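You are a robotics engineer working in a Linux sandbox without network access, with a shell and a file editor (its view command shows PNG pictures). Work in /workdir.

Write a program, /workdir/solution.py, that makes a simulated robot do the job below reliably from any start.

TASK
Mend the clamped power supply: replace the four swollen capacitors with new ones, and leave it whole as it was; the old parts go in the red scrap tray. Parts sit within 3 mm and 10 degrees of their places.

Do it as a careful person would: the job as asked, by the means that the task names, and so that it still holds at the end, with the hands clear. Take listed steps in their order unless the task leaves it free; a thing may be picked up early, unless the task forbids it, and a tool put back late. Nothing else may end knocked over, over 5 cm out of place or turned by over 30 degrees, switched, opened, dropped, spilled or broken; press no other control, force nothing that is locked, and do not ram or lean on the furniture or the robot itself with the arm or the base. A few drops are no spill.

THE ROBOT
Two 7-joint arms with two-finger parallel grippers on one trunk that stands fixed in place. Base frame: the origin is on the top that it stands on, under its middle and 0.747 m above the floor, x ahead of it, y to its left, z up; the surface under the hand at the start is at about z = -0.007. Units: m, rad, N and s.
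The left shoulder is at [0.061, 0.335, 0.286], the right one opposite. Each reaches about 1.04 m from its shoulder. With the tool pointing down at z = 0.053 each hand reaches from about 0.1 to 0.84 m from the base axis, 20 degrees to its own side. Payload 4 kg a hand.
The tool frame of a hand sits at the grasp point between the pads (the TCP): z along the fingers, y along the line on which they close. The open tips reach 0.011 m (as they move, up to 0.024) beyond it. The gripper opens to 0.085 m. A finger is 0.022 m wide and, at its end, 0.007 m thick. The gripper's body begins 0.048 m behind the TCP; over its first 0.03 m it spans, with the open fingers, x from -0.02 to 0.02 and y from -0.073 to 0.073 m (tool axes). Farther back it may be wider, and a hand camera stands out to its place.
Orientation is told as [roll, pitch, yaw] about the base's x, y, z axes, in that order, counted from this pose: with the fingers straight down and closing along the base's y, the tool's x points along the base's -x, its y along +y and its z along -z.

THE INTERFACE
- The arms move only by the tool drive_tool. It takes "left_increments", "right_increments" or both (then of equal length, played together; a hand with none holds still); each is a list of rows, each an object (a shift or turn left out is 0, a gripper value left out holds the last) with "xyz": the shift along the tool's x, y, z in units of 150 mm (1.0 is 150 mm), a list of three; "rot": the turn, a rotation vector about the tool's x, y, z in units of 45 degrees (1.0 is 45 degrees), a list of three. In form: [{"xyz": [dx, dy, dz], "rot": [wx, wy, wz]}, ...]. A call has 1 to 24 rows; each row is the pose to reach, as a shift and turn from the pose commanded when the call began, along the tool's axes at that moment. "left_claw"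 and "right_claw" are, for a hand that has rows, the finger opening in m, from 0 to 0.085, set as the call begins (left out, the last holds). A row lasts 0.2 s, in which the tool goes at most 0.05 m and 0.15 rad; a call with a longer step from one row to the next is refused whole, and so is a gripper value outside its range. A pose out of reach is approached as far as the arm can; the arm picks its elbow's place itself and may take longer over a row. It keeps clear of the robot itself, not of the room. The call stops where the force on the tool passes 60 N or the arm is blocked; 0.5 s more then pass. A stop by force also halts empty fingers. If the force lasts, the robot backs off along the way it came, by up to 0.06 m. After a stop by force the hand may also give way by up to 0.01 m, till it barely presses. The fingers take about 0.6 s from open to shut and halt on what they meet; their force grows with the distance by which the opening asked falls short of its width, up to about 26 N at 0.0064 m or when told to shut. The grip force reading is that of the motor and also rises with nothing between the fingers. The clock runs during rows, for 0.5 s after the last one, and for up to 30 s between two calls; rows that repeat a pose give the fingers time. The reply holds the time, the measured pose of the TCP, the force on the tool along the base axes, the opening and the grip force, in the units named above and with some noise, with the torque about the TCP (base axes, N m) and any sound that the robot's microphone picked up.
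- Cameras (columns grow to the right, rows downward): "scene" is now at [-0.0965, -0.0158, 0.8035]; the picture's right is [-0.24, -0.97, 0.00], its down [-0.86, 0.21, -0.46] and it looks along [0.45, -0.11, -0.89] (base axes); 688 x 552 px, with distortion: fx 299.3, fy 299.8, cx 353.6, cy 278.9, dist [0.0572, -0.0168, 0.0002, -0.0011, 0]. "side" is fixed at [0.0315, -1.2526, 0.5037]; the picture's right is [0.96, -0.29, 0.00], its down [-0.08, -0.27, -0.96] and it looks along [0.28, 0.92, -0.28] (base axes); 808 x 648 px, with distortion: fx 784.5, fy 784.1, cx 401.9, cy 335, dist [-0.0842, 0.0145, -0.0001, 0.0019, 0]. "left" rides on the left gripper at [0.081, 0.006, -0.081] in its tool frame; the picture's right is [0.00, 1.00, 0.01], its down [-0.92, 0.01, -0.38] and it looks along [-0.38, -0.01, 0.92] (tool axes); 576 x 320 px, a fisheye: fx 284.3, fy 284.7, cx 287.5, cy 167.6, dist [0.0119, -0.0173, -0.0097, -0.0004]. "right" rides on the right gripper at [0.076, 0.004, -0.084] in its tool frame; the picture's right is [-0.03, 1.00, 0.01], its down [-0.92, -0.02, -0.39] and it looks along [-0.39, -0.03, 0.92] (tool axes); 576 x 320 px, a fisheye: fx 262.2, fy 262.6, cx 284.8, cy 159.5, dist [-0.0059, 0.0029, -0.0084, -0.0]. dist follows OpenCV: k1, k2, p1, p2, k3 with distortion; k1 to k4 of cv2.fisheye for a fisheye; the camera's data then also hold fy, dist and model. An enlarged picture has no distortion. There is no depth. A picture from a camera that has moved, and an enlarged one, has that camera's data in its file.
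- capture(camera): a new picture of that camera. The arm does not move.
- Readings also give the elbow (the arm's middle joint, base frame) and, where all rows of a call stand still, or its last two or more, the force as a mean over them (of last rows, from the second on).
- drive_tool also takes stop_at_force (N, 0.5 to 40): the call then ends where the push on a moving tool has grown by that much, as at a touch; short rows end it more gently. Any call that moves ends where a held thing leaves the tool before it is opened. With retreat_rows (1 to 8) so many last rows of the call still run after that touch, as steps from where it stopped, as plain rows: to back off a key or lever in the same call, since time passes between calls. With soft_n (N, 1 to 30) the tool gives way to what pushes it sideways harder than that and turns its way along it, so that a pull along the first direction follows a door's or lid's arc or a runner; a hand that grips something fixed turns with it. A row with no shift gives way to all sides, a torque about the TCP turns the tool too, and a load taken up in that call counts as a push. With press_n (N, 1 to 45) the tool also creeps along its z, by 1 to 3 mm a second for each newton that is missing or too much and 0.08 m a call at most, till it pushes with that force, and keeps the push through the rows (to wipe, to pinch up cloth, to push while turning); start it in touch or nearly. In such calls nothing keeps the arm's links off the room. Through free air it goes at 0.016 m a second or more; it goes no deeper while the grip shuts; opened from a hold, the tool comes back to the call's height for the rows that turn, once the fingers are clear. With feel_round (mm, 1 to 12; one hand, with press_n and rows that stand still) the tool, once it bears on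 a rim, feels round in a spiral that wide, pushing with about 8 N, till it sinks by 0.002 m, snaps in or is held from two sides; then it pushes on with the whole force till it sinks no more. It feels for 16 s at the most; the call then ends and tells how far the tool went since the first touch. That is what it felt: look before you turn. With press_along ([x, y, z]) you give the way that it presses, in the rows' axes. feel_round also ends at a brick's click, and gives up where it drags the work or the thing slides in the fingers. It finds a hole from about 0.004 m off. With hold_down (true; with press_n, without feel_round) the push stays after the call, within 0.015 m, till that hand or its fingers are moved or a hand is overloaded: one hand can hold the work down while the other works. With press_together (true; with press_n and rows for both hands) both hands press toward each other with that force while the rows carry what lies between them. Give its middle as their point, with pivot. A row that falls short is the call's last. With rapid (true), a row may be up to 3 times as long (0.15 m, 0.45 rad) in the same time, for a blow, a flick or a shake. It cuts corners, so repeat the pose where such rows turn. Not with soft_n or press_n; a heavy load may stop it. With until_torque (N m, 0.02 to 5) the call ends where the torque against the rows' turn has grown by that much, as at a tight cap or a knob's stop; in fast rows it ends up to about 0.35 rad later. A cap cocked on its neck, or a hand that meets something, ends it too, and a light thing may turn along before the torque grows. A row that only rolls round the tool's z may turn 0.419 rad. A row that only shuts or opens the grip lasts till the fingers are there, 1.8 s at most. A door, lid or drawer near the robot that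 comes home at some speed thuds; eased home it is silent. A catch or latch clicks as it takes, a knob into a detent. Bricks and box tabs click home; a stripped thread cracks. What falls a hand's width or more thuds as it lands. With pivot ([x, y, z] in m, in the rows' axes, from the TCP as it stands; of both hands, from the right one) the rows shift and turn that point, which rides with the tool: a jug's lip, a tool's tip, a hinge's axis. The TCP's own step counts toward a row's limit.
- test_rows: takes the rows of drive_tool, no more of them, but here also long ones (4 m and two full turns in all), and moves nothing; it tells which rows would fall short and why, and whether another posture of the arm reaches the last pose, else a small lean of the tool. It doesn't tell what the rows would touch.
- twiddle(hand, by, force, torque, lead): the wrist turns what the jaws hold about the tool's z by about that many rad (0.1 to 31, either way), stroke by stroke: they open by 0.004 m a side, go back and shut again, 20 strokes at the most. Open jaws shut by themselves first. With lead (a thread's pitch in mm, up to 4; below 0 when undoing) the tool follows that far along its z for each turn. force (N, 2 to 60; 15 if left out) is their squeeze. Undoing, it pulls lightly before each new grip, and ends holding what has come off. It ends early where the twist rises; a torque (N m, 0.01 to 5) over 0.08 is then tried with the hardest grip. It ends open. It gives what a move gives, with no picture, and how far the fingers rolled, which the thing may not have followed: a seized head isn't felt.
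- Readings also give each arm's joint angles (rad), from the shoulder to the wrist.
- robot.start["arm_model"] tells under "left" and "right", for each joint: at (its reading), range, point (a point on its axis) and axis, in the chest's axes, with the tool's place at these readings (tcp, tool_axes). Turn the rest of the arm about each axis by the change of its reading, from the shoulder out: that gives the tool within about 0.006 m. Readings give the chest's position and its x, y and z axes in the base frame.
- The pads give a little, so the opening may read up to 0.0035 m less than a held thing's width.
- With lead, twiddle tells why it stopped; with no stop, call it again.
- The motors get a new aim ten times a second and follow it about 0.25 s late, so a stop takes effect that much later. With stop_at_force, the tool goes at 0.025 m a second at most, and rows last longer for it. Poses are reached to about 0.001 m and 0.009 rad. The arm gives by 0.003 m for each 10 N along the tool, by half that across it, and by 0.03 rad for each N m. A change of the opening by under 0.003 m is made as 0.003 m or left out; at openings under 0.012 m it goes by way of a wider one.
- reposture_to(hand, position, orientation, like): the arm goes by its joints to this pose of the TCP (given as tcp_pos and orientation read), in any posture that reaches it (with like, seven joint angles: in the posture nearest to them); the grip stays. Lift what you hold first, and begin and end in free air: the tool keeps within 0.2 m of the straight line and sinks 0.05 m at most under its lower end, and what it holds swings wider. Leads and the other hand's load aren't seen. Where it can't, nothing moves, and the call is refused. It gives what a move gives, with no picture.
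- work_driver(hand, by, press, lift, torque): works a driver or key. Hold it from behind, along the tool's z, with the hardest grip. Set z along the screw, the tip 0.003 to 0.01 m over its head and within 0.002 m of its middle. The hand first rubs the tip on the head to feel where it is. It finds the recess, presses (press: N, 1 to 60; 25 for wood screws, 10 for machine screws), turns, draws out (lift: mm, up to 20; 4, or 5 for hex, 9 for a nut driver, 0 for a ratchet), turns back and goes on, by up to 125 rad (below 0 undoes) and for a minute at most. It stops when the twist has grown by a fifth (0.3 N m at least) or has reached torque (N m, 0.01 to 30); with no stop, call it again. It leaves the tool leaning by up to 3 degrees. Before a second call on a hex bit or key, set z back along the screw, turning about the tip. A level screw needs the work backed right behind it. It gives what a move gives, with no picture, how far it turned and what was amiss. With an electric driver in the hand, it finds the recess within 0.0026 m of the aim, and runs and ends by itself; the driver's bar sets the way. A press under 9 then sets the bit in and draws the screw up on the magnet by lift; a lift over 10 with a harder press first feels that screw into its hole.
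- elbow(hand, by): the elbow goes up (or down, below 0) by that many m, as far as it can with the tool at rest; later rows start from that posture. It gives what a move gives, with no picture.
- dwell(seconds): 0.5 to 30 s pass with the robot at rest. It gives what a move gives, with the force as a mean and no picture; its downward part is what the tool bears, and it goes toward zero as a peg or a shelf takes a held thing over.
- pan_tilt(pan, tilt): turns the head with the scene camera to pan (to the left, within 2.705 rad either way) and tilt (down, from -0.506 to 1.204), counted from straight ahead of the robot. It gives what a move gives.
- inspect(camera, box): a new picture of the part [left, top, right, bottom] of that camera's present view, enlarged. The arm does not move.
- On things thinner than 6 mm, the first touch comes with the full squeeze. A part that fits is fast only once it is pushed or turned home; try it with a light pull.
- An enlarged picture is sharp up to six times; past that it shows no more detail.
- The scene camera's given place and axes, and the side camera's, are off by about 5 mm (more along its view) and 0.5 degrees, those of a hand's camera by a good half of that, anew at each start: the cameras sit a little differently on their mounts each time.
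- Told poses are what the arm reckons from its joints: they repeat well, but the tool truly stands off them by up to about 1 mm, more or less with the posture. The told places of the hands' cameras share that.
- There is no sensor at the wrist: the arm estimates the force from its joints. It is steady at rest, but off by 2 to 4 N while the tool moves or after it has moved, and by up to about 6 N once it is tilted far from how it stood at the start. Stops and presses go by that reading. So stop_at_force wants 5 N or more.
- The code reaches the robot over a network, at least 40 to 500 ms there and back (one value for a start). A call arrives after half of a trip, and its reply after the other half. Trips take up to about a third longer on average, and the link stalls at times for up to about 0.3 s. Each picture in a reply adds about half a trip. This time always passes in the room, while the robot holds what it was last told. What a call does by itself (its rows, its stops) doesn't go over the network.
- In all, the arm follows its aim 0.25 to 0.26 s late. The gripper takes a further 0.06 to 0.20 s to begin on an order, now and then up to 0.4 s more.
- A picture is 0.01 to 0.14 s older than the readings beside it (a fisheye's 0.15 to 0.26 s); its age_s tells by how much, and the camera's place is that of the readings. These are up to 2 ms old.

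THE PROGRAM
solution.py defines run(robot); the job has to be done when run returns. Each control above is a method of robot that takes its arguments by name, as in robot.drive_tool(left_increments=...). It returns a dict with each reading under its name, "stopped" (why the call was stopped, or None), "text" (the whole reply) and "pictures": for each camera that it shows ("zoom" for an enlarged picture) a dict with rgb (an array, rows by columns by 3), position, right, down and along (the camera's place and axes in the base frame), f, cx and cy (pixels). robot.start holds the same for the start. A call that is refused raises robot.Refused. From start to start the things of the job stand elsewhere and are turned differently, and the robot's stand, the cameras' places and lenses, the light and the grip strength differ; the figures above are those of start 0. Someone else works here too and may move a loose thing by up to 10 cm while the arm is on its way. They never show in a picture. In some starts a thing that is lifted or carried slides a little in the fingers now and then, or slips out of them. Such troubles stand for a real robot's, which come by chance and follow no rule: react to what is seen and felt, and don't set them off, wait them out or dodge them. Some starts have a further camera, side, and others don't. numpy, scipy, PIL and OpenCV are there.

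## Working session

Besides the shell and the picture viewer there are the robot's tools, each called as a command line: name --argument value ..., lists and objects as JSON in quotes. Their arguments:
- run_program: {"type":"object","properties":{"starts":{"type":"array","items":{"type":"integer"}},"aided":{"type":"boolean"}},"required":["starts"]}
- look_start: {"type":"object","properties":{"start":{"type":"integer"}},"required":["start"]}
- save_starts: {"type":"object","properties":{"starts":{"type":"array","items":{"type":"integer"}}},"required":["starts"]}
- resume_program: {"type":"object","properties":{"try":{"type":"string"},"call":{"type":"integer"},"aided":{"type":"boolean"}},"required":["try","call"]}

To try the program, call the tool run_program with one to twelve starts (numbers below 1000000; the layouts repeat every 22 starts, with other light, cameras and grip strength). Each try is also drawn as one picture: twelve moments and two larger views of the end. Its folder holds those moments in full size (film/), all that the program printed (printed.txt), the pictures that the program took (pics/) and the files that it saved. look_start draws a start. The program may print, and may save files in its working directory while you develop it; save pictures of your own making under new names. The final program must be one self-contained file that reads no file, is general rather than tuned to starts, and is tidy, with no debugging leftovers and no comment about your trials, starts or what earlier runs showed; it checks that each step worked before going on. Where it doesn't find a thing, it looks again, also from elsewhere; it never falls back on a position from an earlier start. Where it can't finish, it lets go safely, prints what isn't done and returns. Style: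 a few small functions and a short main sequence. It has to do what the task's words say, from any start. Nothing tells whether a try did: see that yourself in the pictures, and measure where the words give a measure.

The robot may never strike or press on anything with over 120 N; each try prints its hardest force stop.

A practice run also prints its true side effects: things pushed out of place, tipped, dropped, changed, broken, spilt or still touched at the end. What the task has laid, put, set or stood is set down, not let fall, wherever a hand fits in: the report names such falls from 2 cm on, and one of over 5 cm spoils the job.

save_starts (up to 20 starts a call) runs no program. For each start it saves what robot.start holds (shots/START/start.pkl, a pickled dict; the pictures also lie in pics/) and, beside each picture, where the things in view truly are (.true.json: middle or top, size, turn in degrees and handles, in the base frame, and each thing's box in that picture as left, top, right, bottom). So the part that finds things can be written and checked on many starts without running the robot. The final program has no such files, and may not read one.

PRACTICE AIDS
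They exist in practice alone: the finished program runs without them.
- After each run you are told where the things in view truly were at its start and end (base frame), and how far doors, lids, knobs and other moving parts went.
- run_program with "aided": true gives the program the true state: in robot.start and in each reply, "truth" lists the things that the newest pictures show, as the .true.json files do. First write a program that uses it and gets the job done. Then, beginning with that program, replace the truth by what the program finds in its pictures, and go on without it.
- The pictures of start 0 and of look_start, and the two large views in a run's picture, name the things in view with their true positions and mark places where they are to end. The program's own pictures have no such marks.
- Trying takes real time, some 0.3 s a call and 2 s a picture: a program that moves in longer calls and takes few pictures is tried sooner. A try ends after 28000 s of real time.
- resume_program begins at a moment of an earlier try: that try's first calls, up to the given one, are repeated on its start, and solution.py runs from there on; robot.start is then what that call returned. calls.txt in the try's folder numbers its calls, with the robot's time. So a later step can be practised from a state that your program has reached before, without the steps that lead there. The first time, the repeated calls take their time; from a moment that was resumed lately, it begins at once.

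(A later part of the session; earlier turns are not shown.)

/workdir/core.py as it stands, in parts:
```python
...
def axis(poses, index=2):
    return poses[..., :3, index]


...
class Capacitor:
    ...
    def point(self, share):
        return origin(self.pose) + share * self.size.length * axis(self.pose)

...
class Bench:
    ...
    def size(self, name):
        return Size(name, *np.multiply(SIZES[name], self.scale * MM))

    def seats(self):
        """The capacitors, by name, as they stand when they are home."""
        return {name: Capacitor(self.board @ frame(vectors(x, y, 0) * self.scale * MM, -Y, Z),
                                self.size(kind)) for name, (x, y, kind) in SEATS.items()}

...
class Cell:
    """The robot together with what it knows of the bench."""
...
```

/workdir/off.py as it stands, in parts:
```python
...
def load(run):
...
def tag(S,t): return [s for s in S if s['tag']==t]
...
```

```bash
cd /workdir && ls runs/025_start56 runs/025_start56/film | head -40; ls runs | tail -5; grep -l "left the tool" runs/0[12]*/log.txt | while read f; do echo $f; grep -B4 -A1 "left the tool" $f | grep -v '^<<' | grep -v SETBACK | cut -c1-170 | head -30; done
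```

```text
runs/025_start56:
calls.txt
film
film.png
log.txt
pics
printed.txt
solution.py
store.pkl
z104.jpg
z113.jpg
z122.jpg
z125.jpg
z126.jpg
z127.jpg
z128.jpg
z131.jpg
z133.jpg
z135.jpg
z140.jpg
z142.jpg
z144.jpg
z148.jpg
z15.jpg
z150.jpg
z152.jpg
z157.jpg
z159.jpg
z161.jpg
z164.jpg
z176.jpg
z178.jpg
z18.jpg
z192.jpg
z194.jpg
z196.jpg
z198.jpg
z20.jpg
z208.jpg
z210.jpg
025_start59
025_start60
025_start62
025_start63
025_start65
runs/014_start35/log.txt
#318 676 drive l [ 308.6 -291.5   85.3] [ 1  1 44] F [0.1 0.7 1. ] w 31.6 q3 -0.06 {'left_claw': 0.0313}  {'stops so far': '2, the hardest at 60 N'}
#319 678 drive l [ 308.1 -291.9   57.7] [ 1  1 44] F [-0.5  1.2  1.7] w 31.6 q3 -0.07 {'stop_at_force': 8}  {'stops so far': '2, the hardest at 60 N'}
#320 680 drive l [ 308.  -291.9   58.2] [ 1  1 44] F [-0.8  1.4  2.2] w 17.2 q3 -0.07 {'left_claw': 0.0}  {'stops so far': '2, the hardest at 60 N'}
#321 682 drive l [ 311.  -297.5  129.7] [-1  2 44] F [ 0.2  1.1 -1.4] w 0.0 q3 -0.07  stopped in row 8 (left hand): the held thing left the tool; the commanded pose is no
#322 694 repos l [ 275.8 -197.   129.9] [  0   0 -95] F [1.2 0.1 0.8] w 0.0 q3 0.04   {'stops so far': '2, the hardest at 60 N'}
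--
#350 750 drive l [ 296.3 -291.7   87.8] [-7 -5 51] F [-1.1 -0.1  1.1] w 30.8 q3 -0.02 {'left_claw': 0.0313}  {'stops so far': '2, the hardest at 60 N'}
#351 752 drive l [ 300.2 -292.    59.1] [-7 -5 51] F [-0.6  0.5  1.9] w 30.8 q3 -0.02 {'stop_at_force': 8}  {'stops so far': '2, the hardest at 60 N'}
#352 754 drive l [ 300.2 -292.2   59.6] [-7 -5 51] F [-0.5  0.5  2.1] w 16.8 q3 -0.02 {'left_claw': 0.0}  {'stops so far': '2, the hardest at 60 N'}
#353 756 drive l [ 292.3 -297.8  125.2] [-9 -4 51] F [ 0.4 -0.1 -0.8] w 0.0 q3 -0.03  stopped in row 7 (left hand): the held thing left the tool; the commanded pose is no
#354 768 repos l [ 275.7 -196.6  129.8] [  0   0 -97] F [ 0.  -0.2  0.7] w 0.0 q3 0.03   {'stops so far': '2, the hardest at 60 N'}
runs/021_start28/log.txt
#152 282 drive r [126.1 130.3  55.4] [   0   -2 -110] F [ 1.6 -2.2  1.1] w 32.0 q3 -0.02 {'right_claw': 0.0321}  
#153 284 drive r [125.  129.4  27.2] [   0   -2 -110] F [ 0.7 -1.9  1.6] w 32.0 q3 -0.02 {'stop_at_force': 8}  
#154 286 drive r [125.  129.3  27.2] [   0   -2 -110] F [ 0.8 -1.9  1.8] w 22.8 q3 -0.02 {'right_claw': 0.0}  
#155 287 drive r [125.1 130.1  39.4] [   0   -2 -110] F [ 1.2 -0.9 -0.1] w 22.8 q3 -0.02   
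#156 289 drive r [126.2 131.3  91.6] [   0   -2 -110] F [ 0.6 -0.5  0. ] w 0.0 q3 -0.03  stopped in row 5 (right hand): the held thing left the tool; the commanded pose i
--
#177 324 drive r [140.3 169.2  50.6] [   1    0 -112] F [ 0.8 -0.9 -0.3] w 22.8 q3 -0.03   
#178 326 drive r [139.2 168.6 128.2] [   1    0 -112] F [ 0.7 -1.3 -0.4] w 22.8 q3 -0.02   
>> plan_meeting
#179 331 repos r [157.3 234.9 322.2] [  -3   16 -113] F [  1.    2.6 -13.1] w 0.0 q3 -0.07  stopped (right hand): the held thing left the tool; the commanded pose is now 
#180 332 drive r [151.4 213.5 423.2] [  -4   22 -114] F [0.2 0.5 0.1] w 0.0 q3 -0.08   {'heard': 'thud'}
runs/024_start54/log.txt
#109 247 drive l [ 356.3 -172.2   93.2] [ 1  5 94] F [-1.2 -3.   0.1] w 25.9 q3 -0.03 {'left_claw': 0.0263}  
#110 249 drive l [ 356.6 -174.8   65.1] [ 1  5 94] F [ 0.  -1.9  0.8] w 25.9 q3 -0.03 {'stop_at_force': 8}  
#111 251 drive l [ 356.7 -174.8   65.1] [ 1  5 94] F [-0.1 -1.7  0.8] w 17.3 q3 -0.03 {'left_claw': 0.0}  
#112 253 drive l [ 356.1 -173.6   77.3] [ 1  5 94] F [-1.3 -1.6 -2.3] w 17.3 q3 -0.04   
#113 254 drive l [ 356.  -168.3  136. ] [ 1  5 94] F [ 0.8 -2.5 -1.7] w 0.0 q3 -0.04  stopped in row 5 (left hand): the held thing left the tool; the commanded pose is no
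runs/025_start45/log.txt
#262 592 drive r [179.3   1.1  67.5] [   0    8 -180] F [-1.5  0.1  1.1] w 26.9 q3 0.04 {'right_claw': 0.0264}  
#263 594 drive r [183.8   1.7  39.3] [   0    8 -180] F [-1.5 -0.9  1. ] w 26.9 q3 0.07 {'stop_at_force': 8}  
#264 596 drive r [183.8   1.9  39.6] [   0    8 -180] F [-1.3 -0.7  0.9] w 17.3 q3 0.07 {'right_claw': 0.0}  
#265 598 drive r [181.2   1.5  51.4] [   0    8 -180] F [ 0.1  0.  -0.9] w 17.3 q3 0.06   
#266 600 drive r [172.1   1.7 119. ] [   0    8 -180] F [-1.  -0.7 -0.7] w 0.0 q3 0.01  stopped in row 6 (right hand): the held thing left the tool; the commanded pose is
runs/025_start50/log.txt
#205 388 drive l [170.3 -71.2  23.4] [   1   -1 -165] F [-2.3  2.   1.9] w 36.9 q3 -0.01 {'left_claw': 0.0}  
#206 389 drive l [170.2 -70.9  35.5] [   1   -1 -165] F [-0.2 -1.   1.3] w 36.9 q3 -0.01   
#207 391 drive l [171.  -70.1 113.6] [   1   -1 -165] F [-0.3  2.3  0.8] w 36.9 q3 -0.0   
>> lay_aside
#208 393 repos l [216.9 -91.2 116.2] [   1    0 -161] F [ 0.9 -0.7  1.2] w 0.0 q3 0.03  stopped (left hand): the held thing left the tool; the commanded pose is now the m
#209 394 drive l [215.  -90.3 156.7] [   1    0 -161] F [ 0.2  0.3 -0.4] w 0.0 q3 0.03   
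```

View /workdir/runs/025_start56/film.png

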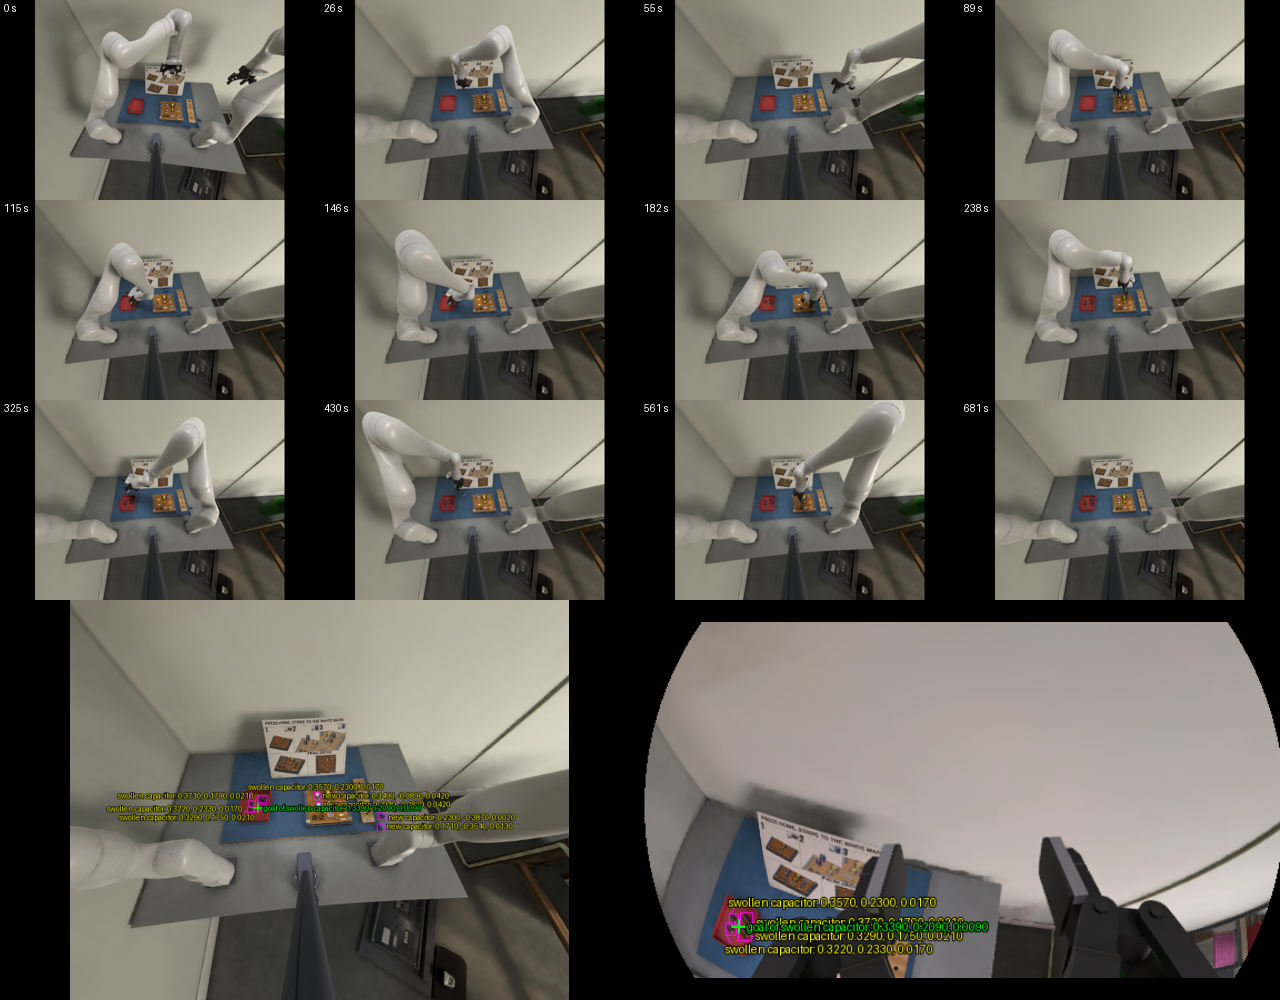

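```bash
cd /workdir && ls -d runs/*_start{12,34,56,78,100} 2>/dev/null; for d in runs/02[0-5]_start*; do n=${d##*start}; echo -n "$d L$((n%22)): "; grep -h "<< plan_pick" $d/log.txt | sed -E 's/.*plan_pick \(([-0-9.]+), ([a-z]+), ([a-z]+).*/\1\2\3/' | awk '{printf "%s ", $0}' | cut -c1-330; echo; done | tail -50
```

```text
runs/008_start12
runs/009_start100
runs/010_start12
runs/014_start34
runs/022_start34
runs/025_start56
runs/022_start42 L20: -1.224asideleft -0.165footright 

runs/022_start43 L21: -0.239footright -0.841footleft -0.871footleft -1.939footleft -0.132footleft -1.939footleft 

runs/023_start44 L0: 
runs/023_start47 L3: 
runs/023_start48 L4: 
runs/023_start51 L7: 
runs/023_start54 L10: 
runs/023_start55 L11: 
runs/023_start58 L14: 
runs/023_start61 L17: 
runs/024_start44 L0: 
runs/024_start47 L3: 
runs/024_start48 L4: -8.713footleft -8.711asideleft -0.049footright -0.130footleft -0.062footleft -1.009footleft -0.979footright -1.203asideleft -2.286asideright -0.131footright -2.286asideright -0.171footright 

runs/024_start51 L7: -8.647asideleft -8.888asideleft -0.067footright -1.394footright -1.462footright -0.087footright -0.917footright -0.478footright -0.910footleft 

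runs/024_start54 L10: -1.745asideleft 

runs/024_start55 L11: -1.103footright -0.289footright -0.153footright -0.301footright -0.197footleft -1.326asideright -0.198footright -1.327asideright -0.068footright 

runs/024_start58 L14: -0.976footright -0.197footleft -0.607footright -0.628footright -0.217footright -0.608footright -0.088footright -0.250footright -0.237footright 

runs/024_start61 L17: -0.059footleft -1.174asideright -0.119footright -1.227asideright -0.098footright -3.039asideright -0.184footright -3.040asideright -8.640asideleft -0.117footleft -8.694asideleft -8.937asideright -9.727asideleft -9.727footright 

runs/025_start42 L20: -1.664asideleft -0.223footright -1.708asideleft -0.107footleft -1.575asideright -3.080asideleft -0.906footright -3.067asideleft -0.473footright 

runs/025_start45 L1: -0.374footleft -0.277footright -0.469footleft -1.673asideright -2.122asideleft -2.122asideleft -0.355footleft 

runs/025_start46 L2: -0.206footleft -2.349asideleft -2.348asideleft -0.200footright -1.215footright -1.992asideright -1.945asideright -0.874footleft 

runs/025_start47 L3: -2.063asideright -1.847asideleft -0.181footright -2.063asideright -0.148footleft -1.442footright -0.257footright -1.441footright 

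runs/025_start50 L6: -1.922asideleft -0.121footright -1.919asideleft 

runs/025_start56 L12: -0.610footright -2.485asideleft -2.483asideleft -0.269footleft -7.186asideright -6.279footright -7.186asideright -6.279footright -7.187asideright -6.280footright -7.187asideright -6.280footright -7.186asideright -6.279footright -7.186asideright -6.279footright -7.187asideright -6.280footright -7.186asideright -6.279footright 

runs/025_start57 L13: -1.917asideright -2.749asideleft -0.135footright -2.578asideleft -0.242footright -0.421footleft 0.040topleft -1.873asideleft -0.295footright 

runs/025_start59 L15: -0.339footleft -0.257footleft -0.258footleft -0.772footright -2.776asideright -2.776asideright -1.385footright 

runs/025_start60 L16: -0.513footleft -1.595asideleft -1.567asideleft -0.171footright -1.798asideleft -3.259asideleft -0.725footleft -3.260asideleft -0.709footright 

runs/025_start62 L18: -2.514asideleft -2.566asideleft -0.165footright -2.565asideleft -0.163footright -2.672asideleft -0.385footright -2.671asideleft -0.420footleft 

runs/025_start63 L19: -0.329footleft -1.787asideleft -1.787asideleft -0.139footright -2.899asideright -1.246footright -2.901asideright -1.479footright 

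runs/025_start65 L21: -1.170footright -1.529asideleft -1.563asideleft -1.086footright -2.607footleft -1.399footleft -2.608footleft -1.228footleft 
grep: runs/020_start31/log.txt: No such file or directory
```

```bash
cd /workdir && cat off.py; cat dev/log.py; cat dev/mech.py | head -60; cat build.py; cat ed.py
```

```text
import pickle,cv2,numpy as np
def overview(d):
    c=dict(d['scene']); K=np.array([[c['f'],0,c['cx']],[0,c['fy'],c['cy']],[0,0,1]]); K2=K.copy(); K2[1,1]=c['f']
    c['rgb']=cv2.undistort(c['rgb'],K,np.array(c['dist']),None,K2)[80:440,120:580]; c['cx']-=120; c['cy']-=80
    return c
def G(T,n): return [t for t in T if t['name'].startswith(n) and 'centre' in t]
def yaw(T): return np.degrees(np.arctan2(T[1,0],T[0,0]))
def wrap(a): return (a+180)%360-180
np.set_printoptions(precision=1,suppress=True,linewidth=170)
import os,glob
def load(run):
    import core
    S=pickle.load(open(f'runs/{run}/store.pkl','rb'))
    class Lazy(core.View):
        def __init__(s,p): s.p=p
        def __getattr__(s,k):
            if k.startswith('__'): raise AttributeError(k)
            s.rgb=cv2.imread(f'runs/{run}/z{s.p["n"]}.jpg')[...,::-1].copy(); core.View.__init__(s,dict(s.p,rgb=s.rgb)); return s.__dict__[k]
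    def un(v):
            if 'along' in v: return Lazy(v)
            d={k:un(x) for k,x in v.items()}
            return getattr(core,d.pop('cls'))(**d) if 'cls' in d else d
        return [un(x) for x in v] if isinstance(v,list) else v
    return un(S)
def tag(S,t): return [s for s in S if s['tag']==t]
def sheet(ims,cols,size,out='v/a.png'):
    ims=[cv2.resize(i,(size,size*i.shape[0]//i.shape[1]),interpolation=cv2.INTER_AREA) for i in ims]; H=max(i.shape[0] for i in ims)
    ims=[cv2.copyMakeBorder(i,0,H-i.shape[0],0,0,0) for i in ims]
    while len(ims)%cols: ims.append(ims[0]*0)
    cv2.imwrite(out,np.vstack([np.hstack(ims[i:i+cols]) for i in range(0,len(ims),cols)])[...,::-1])
def draw(v,pose_,size,crop=.03):
    from core import place,circle,around,Z,X,origin
    im=v.rgb.copy(); L=lambda P,c,cl=False:cv2.polylines(im,[(v.pixels(place(pose_,P))*16).astype(np.int32)],cl,c,1,cv2.LINE_AA,4)
    L(circle(around(40),size.radius,0),(0,255,0),True); L(circle(around(40),size.radius,size.length),(255,0,0),True)
    L(np.array([[0,0,size.length],[size.radius*1.3,0,size.length]]),(255,255,0))
    m=place(pose_,size.length/2*Z)[0]; u=v.pixels(m); h=int(crop*v.focal/np.linalg.norm(m-v.eye))
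    return cv2.getRectSubPix(im,(2*h,2*h),tuple(map(float,u)))
import pickle, traceback, time as _time
LOG=open('log.txt','w',buffering=1); STORE=[]
np.set_printoptions(precision=1,suppress=True,linewidth=200)
def log(*a): print(*a,file=LOG)
_vi=View.__init__
def _init(self,picture,correction=np.eye(4)):
    _vi(self,picture,correction); self.pic=picture
View.__init__=_init
def pack(v):
    if isinstance(v,View): return dict(v.pic,position=v.eye,right=v.axes[:,0],down=v.axes[:,1],along=v.axes[:,2],rgb=None,n=v.pic['n'])
    if isinstance(v,(list,tuple)): return [pack(x) for x in v]
    if isinstance(v,dict): return {k:pack(x) for k,x in v.items()}
    if hasattr(v,'__dataclass_fields__'): return dict(pack(vars(v)),cls=type(v).__name__)
    return v
def keep(tag,**k):
    STORE.append(dict(pack(k),tag=tag)); pickle.dump(STORE,open('store.pkl','wb'))
class Spy:
    def __init__(s,r): s.r=r; s.start=r.start; s.Refused=r.Refused; s.n=0; s.truth=r.start.get('truth')
    def __getattr__(s,name):
        def call(**k):
            try: o=getattr(s.r,name)(**k)
            except s.r.Refused as e: log('REFUSED',name,e); raise
            s.n+=1
            if name=='inspect':
                o['pictures']['zoom']['n']=s.n; s.truth=o.get('truth')
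                cv2.imwrite(f'z{s.n}.jpg',o['pictures']['zoom']['rgb'][...,::-1],[cv2.IMWRITE_JPEG_QUALITY,98,cv2.IMWRITE_JPEG_SAMPLING_FACTOR,cv2.IMWRITE_JPEG_SAMPLING_FACTOR_444])
                log(f'#{s.n}',name,k['camera'])
            else:
                for h in('left','right'):
                    if k.get('hand')==h or h+'_increments' in k:
                        if h+'_tcp_pos' not in o: log(f'#{s.n}',name,o['text'][:200]); continue
                        log(f'#{s.n}',round(o['time']),name[:5],h[0],np.array(o[h+'_tcp_pos'])*1e3,np.degrees(o[h+'_orientation']).round().astype(int),'F',np.array(o[h+'_wrist_force']),'w',round(o[h+'_grip_width']*1e3,1),'q3',round(o[h+'_joint angles'][2],2),
                            {a:(round(b,4) if isinstance(b,float) else b) for a,b in k.items() if 'incr' not in a and a not in('hand','position','orientation','like')} or '',(o['stopped'] or '')[:160],
                            {a:b for a,b in o.items() if not a.startswith(('left','right','chest','head','stopped')) and a not in('text','truth','pictures','time','stops so far')} or '')
            return o
        return call
def brief(v):
    if isinstance(v,Capacitor): return f'<{v.size.name} {origin(v.pose)*1e3} z{(axis(v.pose)*100).round().astype(int)} x{(axis(v.pose,0)*100).round().astype(int)}>'
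    if isinstance(v,Arm): return v.name
    if isinstance(v,Pick): return brief([v.merit,v.kind,v.arm,v.target,v.opening])
    if isinstance(v,np.ndarray) and v.shape==(4,4): return f'{origin(v)*1e3} z{(axis(v)*100).round().astype(int)} x{(axis(v,0)*100).round().astype(int)}'
    if isinstance(v,np.ndarray): return str(v*1e3)
    if isinstance(v,(list,tuple)): return '('+', '.join(map(brief,v))+')'
    return f'{v:.3f}' if isinstance(v,float) else str(v)
def trace(name,store=False):
    f=globals()[name]
    def g(*a,**k):
        if not store: log('>>',name)
        o=f(*a,**k); log('<<',name,brief(o))
        if store: keep(name,args=a,out=o,now=SPY[0].truth)
        return o
    globals()[name]=g
SPY=[]
for n in 'fit_top find_stripe drift spot_old_parts fit_seat find_capacitor spot_new_parts find_tray fit_rectangle'.split(): trace(n,True)
for n in 'plan_pick plan_meeting pick_up_stray pull_out scrap press_home lay_aside take_by_top tray_has_more measure_mat'.split(): trace(n)
_run=run
_si=Setback.__init__
Setback.__init__=lambda s,*a:(_si(s,*a),log('SETBACK',*a))[0]
_survey=survey
def survey(c):
    _survey(c); keep('bench',bench=c.bench,head=c.head_error); log('BENCH',brief(list(vars(c.bench).values())))
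def run(robot):
    robot=Spy(robot); SPY.append(robot); keep('truth',truth=robot.start.get('truth'))
    try: _run(robot); log('END')
    except Exception: log(traceback.format_exc())
import sys,glob
s=''.join(open(f).read() for f in sorted(glob.glob('src/*.py'))).rstrip()+'\n'
open('core.py','w').write(s)
open('solution.py','w').write(s+''.join('\n\n'+open(f'dev/{n}.py').read() for n in sys.argv[1:]))
import re
def sub(f,a,b):
    f=f'/workdir/src/{f}.py' if '/' not in f else f; s=open(f).read(); assert s.count(a)==1,(f,s.count(a),a[:60]); open(f,'w').write(s.replace(a,b))
def func(f,name,new):
    """replace a top-level function or a method"""
    f=f'/workdir/src/{f}.py'; s=open(f).read(); m=re.search(rf'^( *)def {name}\(',s,re.M); ind=len(m[1])
    e=re.compile(rf'\n\n+(?= {{0,{ind}}}\S|\Z)').search(s,m.end())
    new=new.strip('\n')
    open(f,'w').write(s[:m.start()]+new+s[e.start():] if new else s[:m.start()]+s[e.end():])
```

```bash
cd /workdir && grep -A9 "<< spot_new_parts" runs/022_start34/log.txt | grep -v "inspect\|^>>" | cut -c1-190 | tail -32; cat > t14.py <<'E'
import sys,pickle,types
from off import *
import core
from core import *
def mk(run,start=57):
    S=load(run); st=pickle.load(open(f'shots/{start}/start.pkl','rb'))
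    cell=Cell(types.SimpleNamespace(start=st))
    b=tag(S,'bench')[-1]['bench']; b.tray=tuple(b.tray); cell.bench=b; cell.seats=b.seats()
    return S,cell
if __name__=='__main__':
    S,cell=mk('025_start56')
    cans=[s['out'] for s in tag(S,'find_capacitor') if s['out']]
    for c in cans: print(c.size.name,c.point(.5)*1e3,axis(c.pose)*100)
    print(cell.bench.mat, cell.bench.scale)
    for a in cell.arms: print(a.shoulder*1e3, a.limits*100)
    print([ (t['name'],t.get('centre')) for t in tag(S,'truth')[0]['truth'] if 'new' in t['name']])
E
python t14.py
```

```text
#129 257 repos l [ 406.9 -184.   104.2] [  0 -14   0] F [-1.1 -0.7  0.6] w 28.8 q3 0.01   
#130 259 drive l [ 407.2 -184.   104.6] [  0 -14   0] F [-1.  -0.6  0.7] w 85.1 q3 0.01 {'left_claw': 0.085}  
#132 262 drive l [ 504.5 -254.   128.8] [  0 -14   0] F [-1.3 -0.1  0.5] w 85.1 q3 -0.03 {'left_claw': 0.085}  
#134 265 drive l [ 503.9 -113.8  129. ] [  0 -14   0] F [-1.2 -0.5  0.1] w 85.1 q3 -0.03 {'left_claw': 0.085}  
<< find_capacitor <large [ 454.  -169.7   16.6] z[-17 -99  -3] x[-24   2  97]>
#136 271 repos l [ 389.1 -145.4  116.3] [-7  1  8] F [-0.2 -0.2 -0.5] w 85.1 q3 -0.04   
--
<< spot_new_parts ([ 169.6 -269.    15. ], [ 176.  -354.2   15. ], [ 230. -382.   15.])
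<< plan_pick (-1.748, aside, left, [ 162.7 -278.9   35.1] z[ -7 -42 -91] x[ 13  90 -42], 0.033)
#213 437 repos l [ 167.7 -249.6   98.4] [  0 -25 -98] F [ 0.3 -0.7  0.6] w 60.5 q3 0.03   
#214 438 drive l [ 168.  -249.8   98.5] [  0 -25 -98] F [ 0.4 -0.6  0.3] w 60.5 q3 0.03 {'left_claw': 0.06}  
<< drift [0.7 0.1 0. ]
#216 440 drive l [ 165.2 -267.    60.7] [  0 -25 -98] F [ 0.7 -0.5  0.5] w 33.7 q3 -0.0 {'left_claw': 0.033}  
#217 442 drive l [ 163.7 -278.7   35.3] [  0 -25 -98] F [-0.4  1.   0.3] w 33.7 q3 -0.02 {'stop_at_force': 8}  
#218 444 drive l [ 163.6 -278.9   35.2] [  0 -25 -98] F [-0.1  1.1  0.9] w 23.5 q3 -0.02 {'left_claw': 0.0}  
--
<< spot_new_parts ([ 176.  -354.2   15. ], [ 230. -382.   15.])
<< plan_pick (-1.643, aside, left, [ 182.8 -353.6   33.3] z[  -7   -1 -100] x[99 10 -7], 0.026)
<< plan_pick (-2.749, aside, left, [ 226.2 -391.1   21.4] z[-33 -28 -90] x[-67 -60  43], 0.026)
#290 614 repos l [ 187.6 -353.6  103.2] [   0   -4 -174] F [ 0.5 -0.1  0.3] w 35.6 q3 0.03   
#291 615 drive l [ 187.6 -353.7  103.2] [   0   -4 -174] F [0.4 0.  0.2] w 60.5 q3 0.03 {'left_claw': 0.06}  
<< drift [-1.3  0.8  0. ]
#293 617 drive l [ 183.1 -352.9   60.6] [   0   -4 -174] F [-0.1 -1.2  1.5] w 26.4 q3 0.03 {'left_claw': 0.0263}  
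--
<< spot_new_parts ([ 230.  -382.1   15. ])
<< plan_pick (-2.749, aside, left, [ 226.2 -391.1   21.4] z[-33 -28 -90] x[-67 -60  43], 0.026)
#363 782 repos l [ 248.5 -371.9   85. ] [ 1 25 42] F [ 0.8 -1.2  1. ] w 28.8 q3 -0.02   
#364 784 drive l [ 248.9 -371.6   84.5] [ 1 25 42] F [ 1.  -1.1  1. ] w 60.1 q3 -0.02 {'left_claw': 0.06}  
<< drift [-0.5  0.6  0. ]
#366 786 drive l [ 235.1 -382.2   46.8] [ 0 25 42] F [-0.7 -1.1  0.8] w 26.0 q3 -0.03 {'left_claw': 0.0263}  
#367 788 drive l [ 225.6 -390.6   20.7] [ 0 25 42] F [ 1.1 -1.2  2.2] w 26.0 q3 -0.03 {'stop_at_force': 8}  
#368 789 drive l [ 226.1 -390.5   21.1] [ 1 25 42] F [ 1.1 -1.3  2.7] w 17.2 q3 -0.03 {'left_claw': 0.0}  
large [ 452.5 -184.    16.7] [-16.5 -98.6  -2. ]
large [ 165.8 -268.4   17. ] [13.4 99.  -3.6]
small [ 174.  -353.7   14.4] [99.5  8.   5.2]
small [ 231.9 -385.2    2.4] [75.4 65.7 -0.8]
large [420.6  56.5  17.3] [-37.5  92.7  -2.2]
[[-0.   1.   0.   0.4]
 [-1.  -0.   0.  -0. ]
 [ 0.   0.   1.   0. ]
 [ 0.   0.   0.   1. ]] 0.9592757801987837
[ 59.9 330.  285.7] [[-305.4 -219.9 -305.4    3.5 -305.4 -204.2 -305.4]
 [ 305.4  219.9  305.4  253.1  305.4  204.2  305.4]]
[  59.9 -330.   285.7] [[-305.4 -219.9 -305.4    3.5 -305.4 -204.2 -305.4]
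 [ 305.4  219.9  305.4  253.1  305.4  204.2  305.4]]
[('new capacitor', [0.164, -0.271, 0.017]), ('new capacitor', [0.452, -0.181, 0.017]), ('new capacitor', [0.171, -0.355, 0.013]), ('new capacitor', [0.23, -0.387, 0.002])]
```

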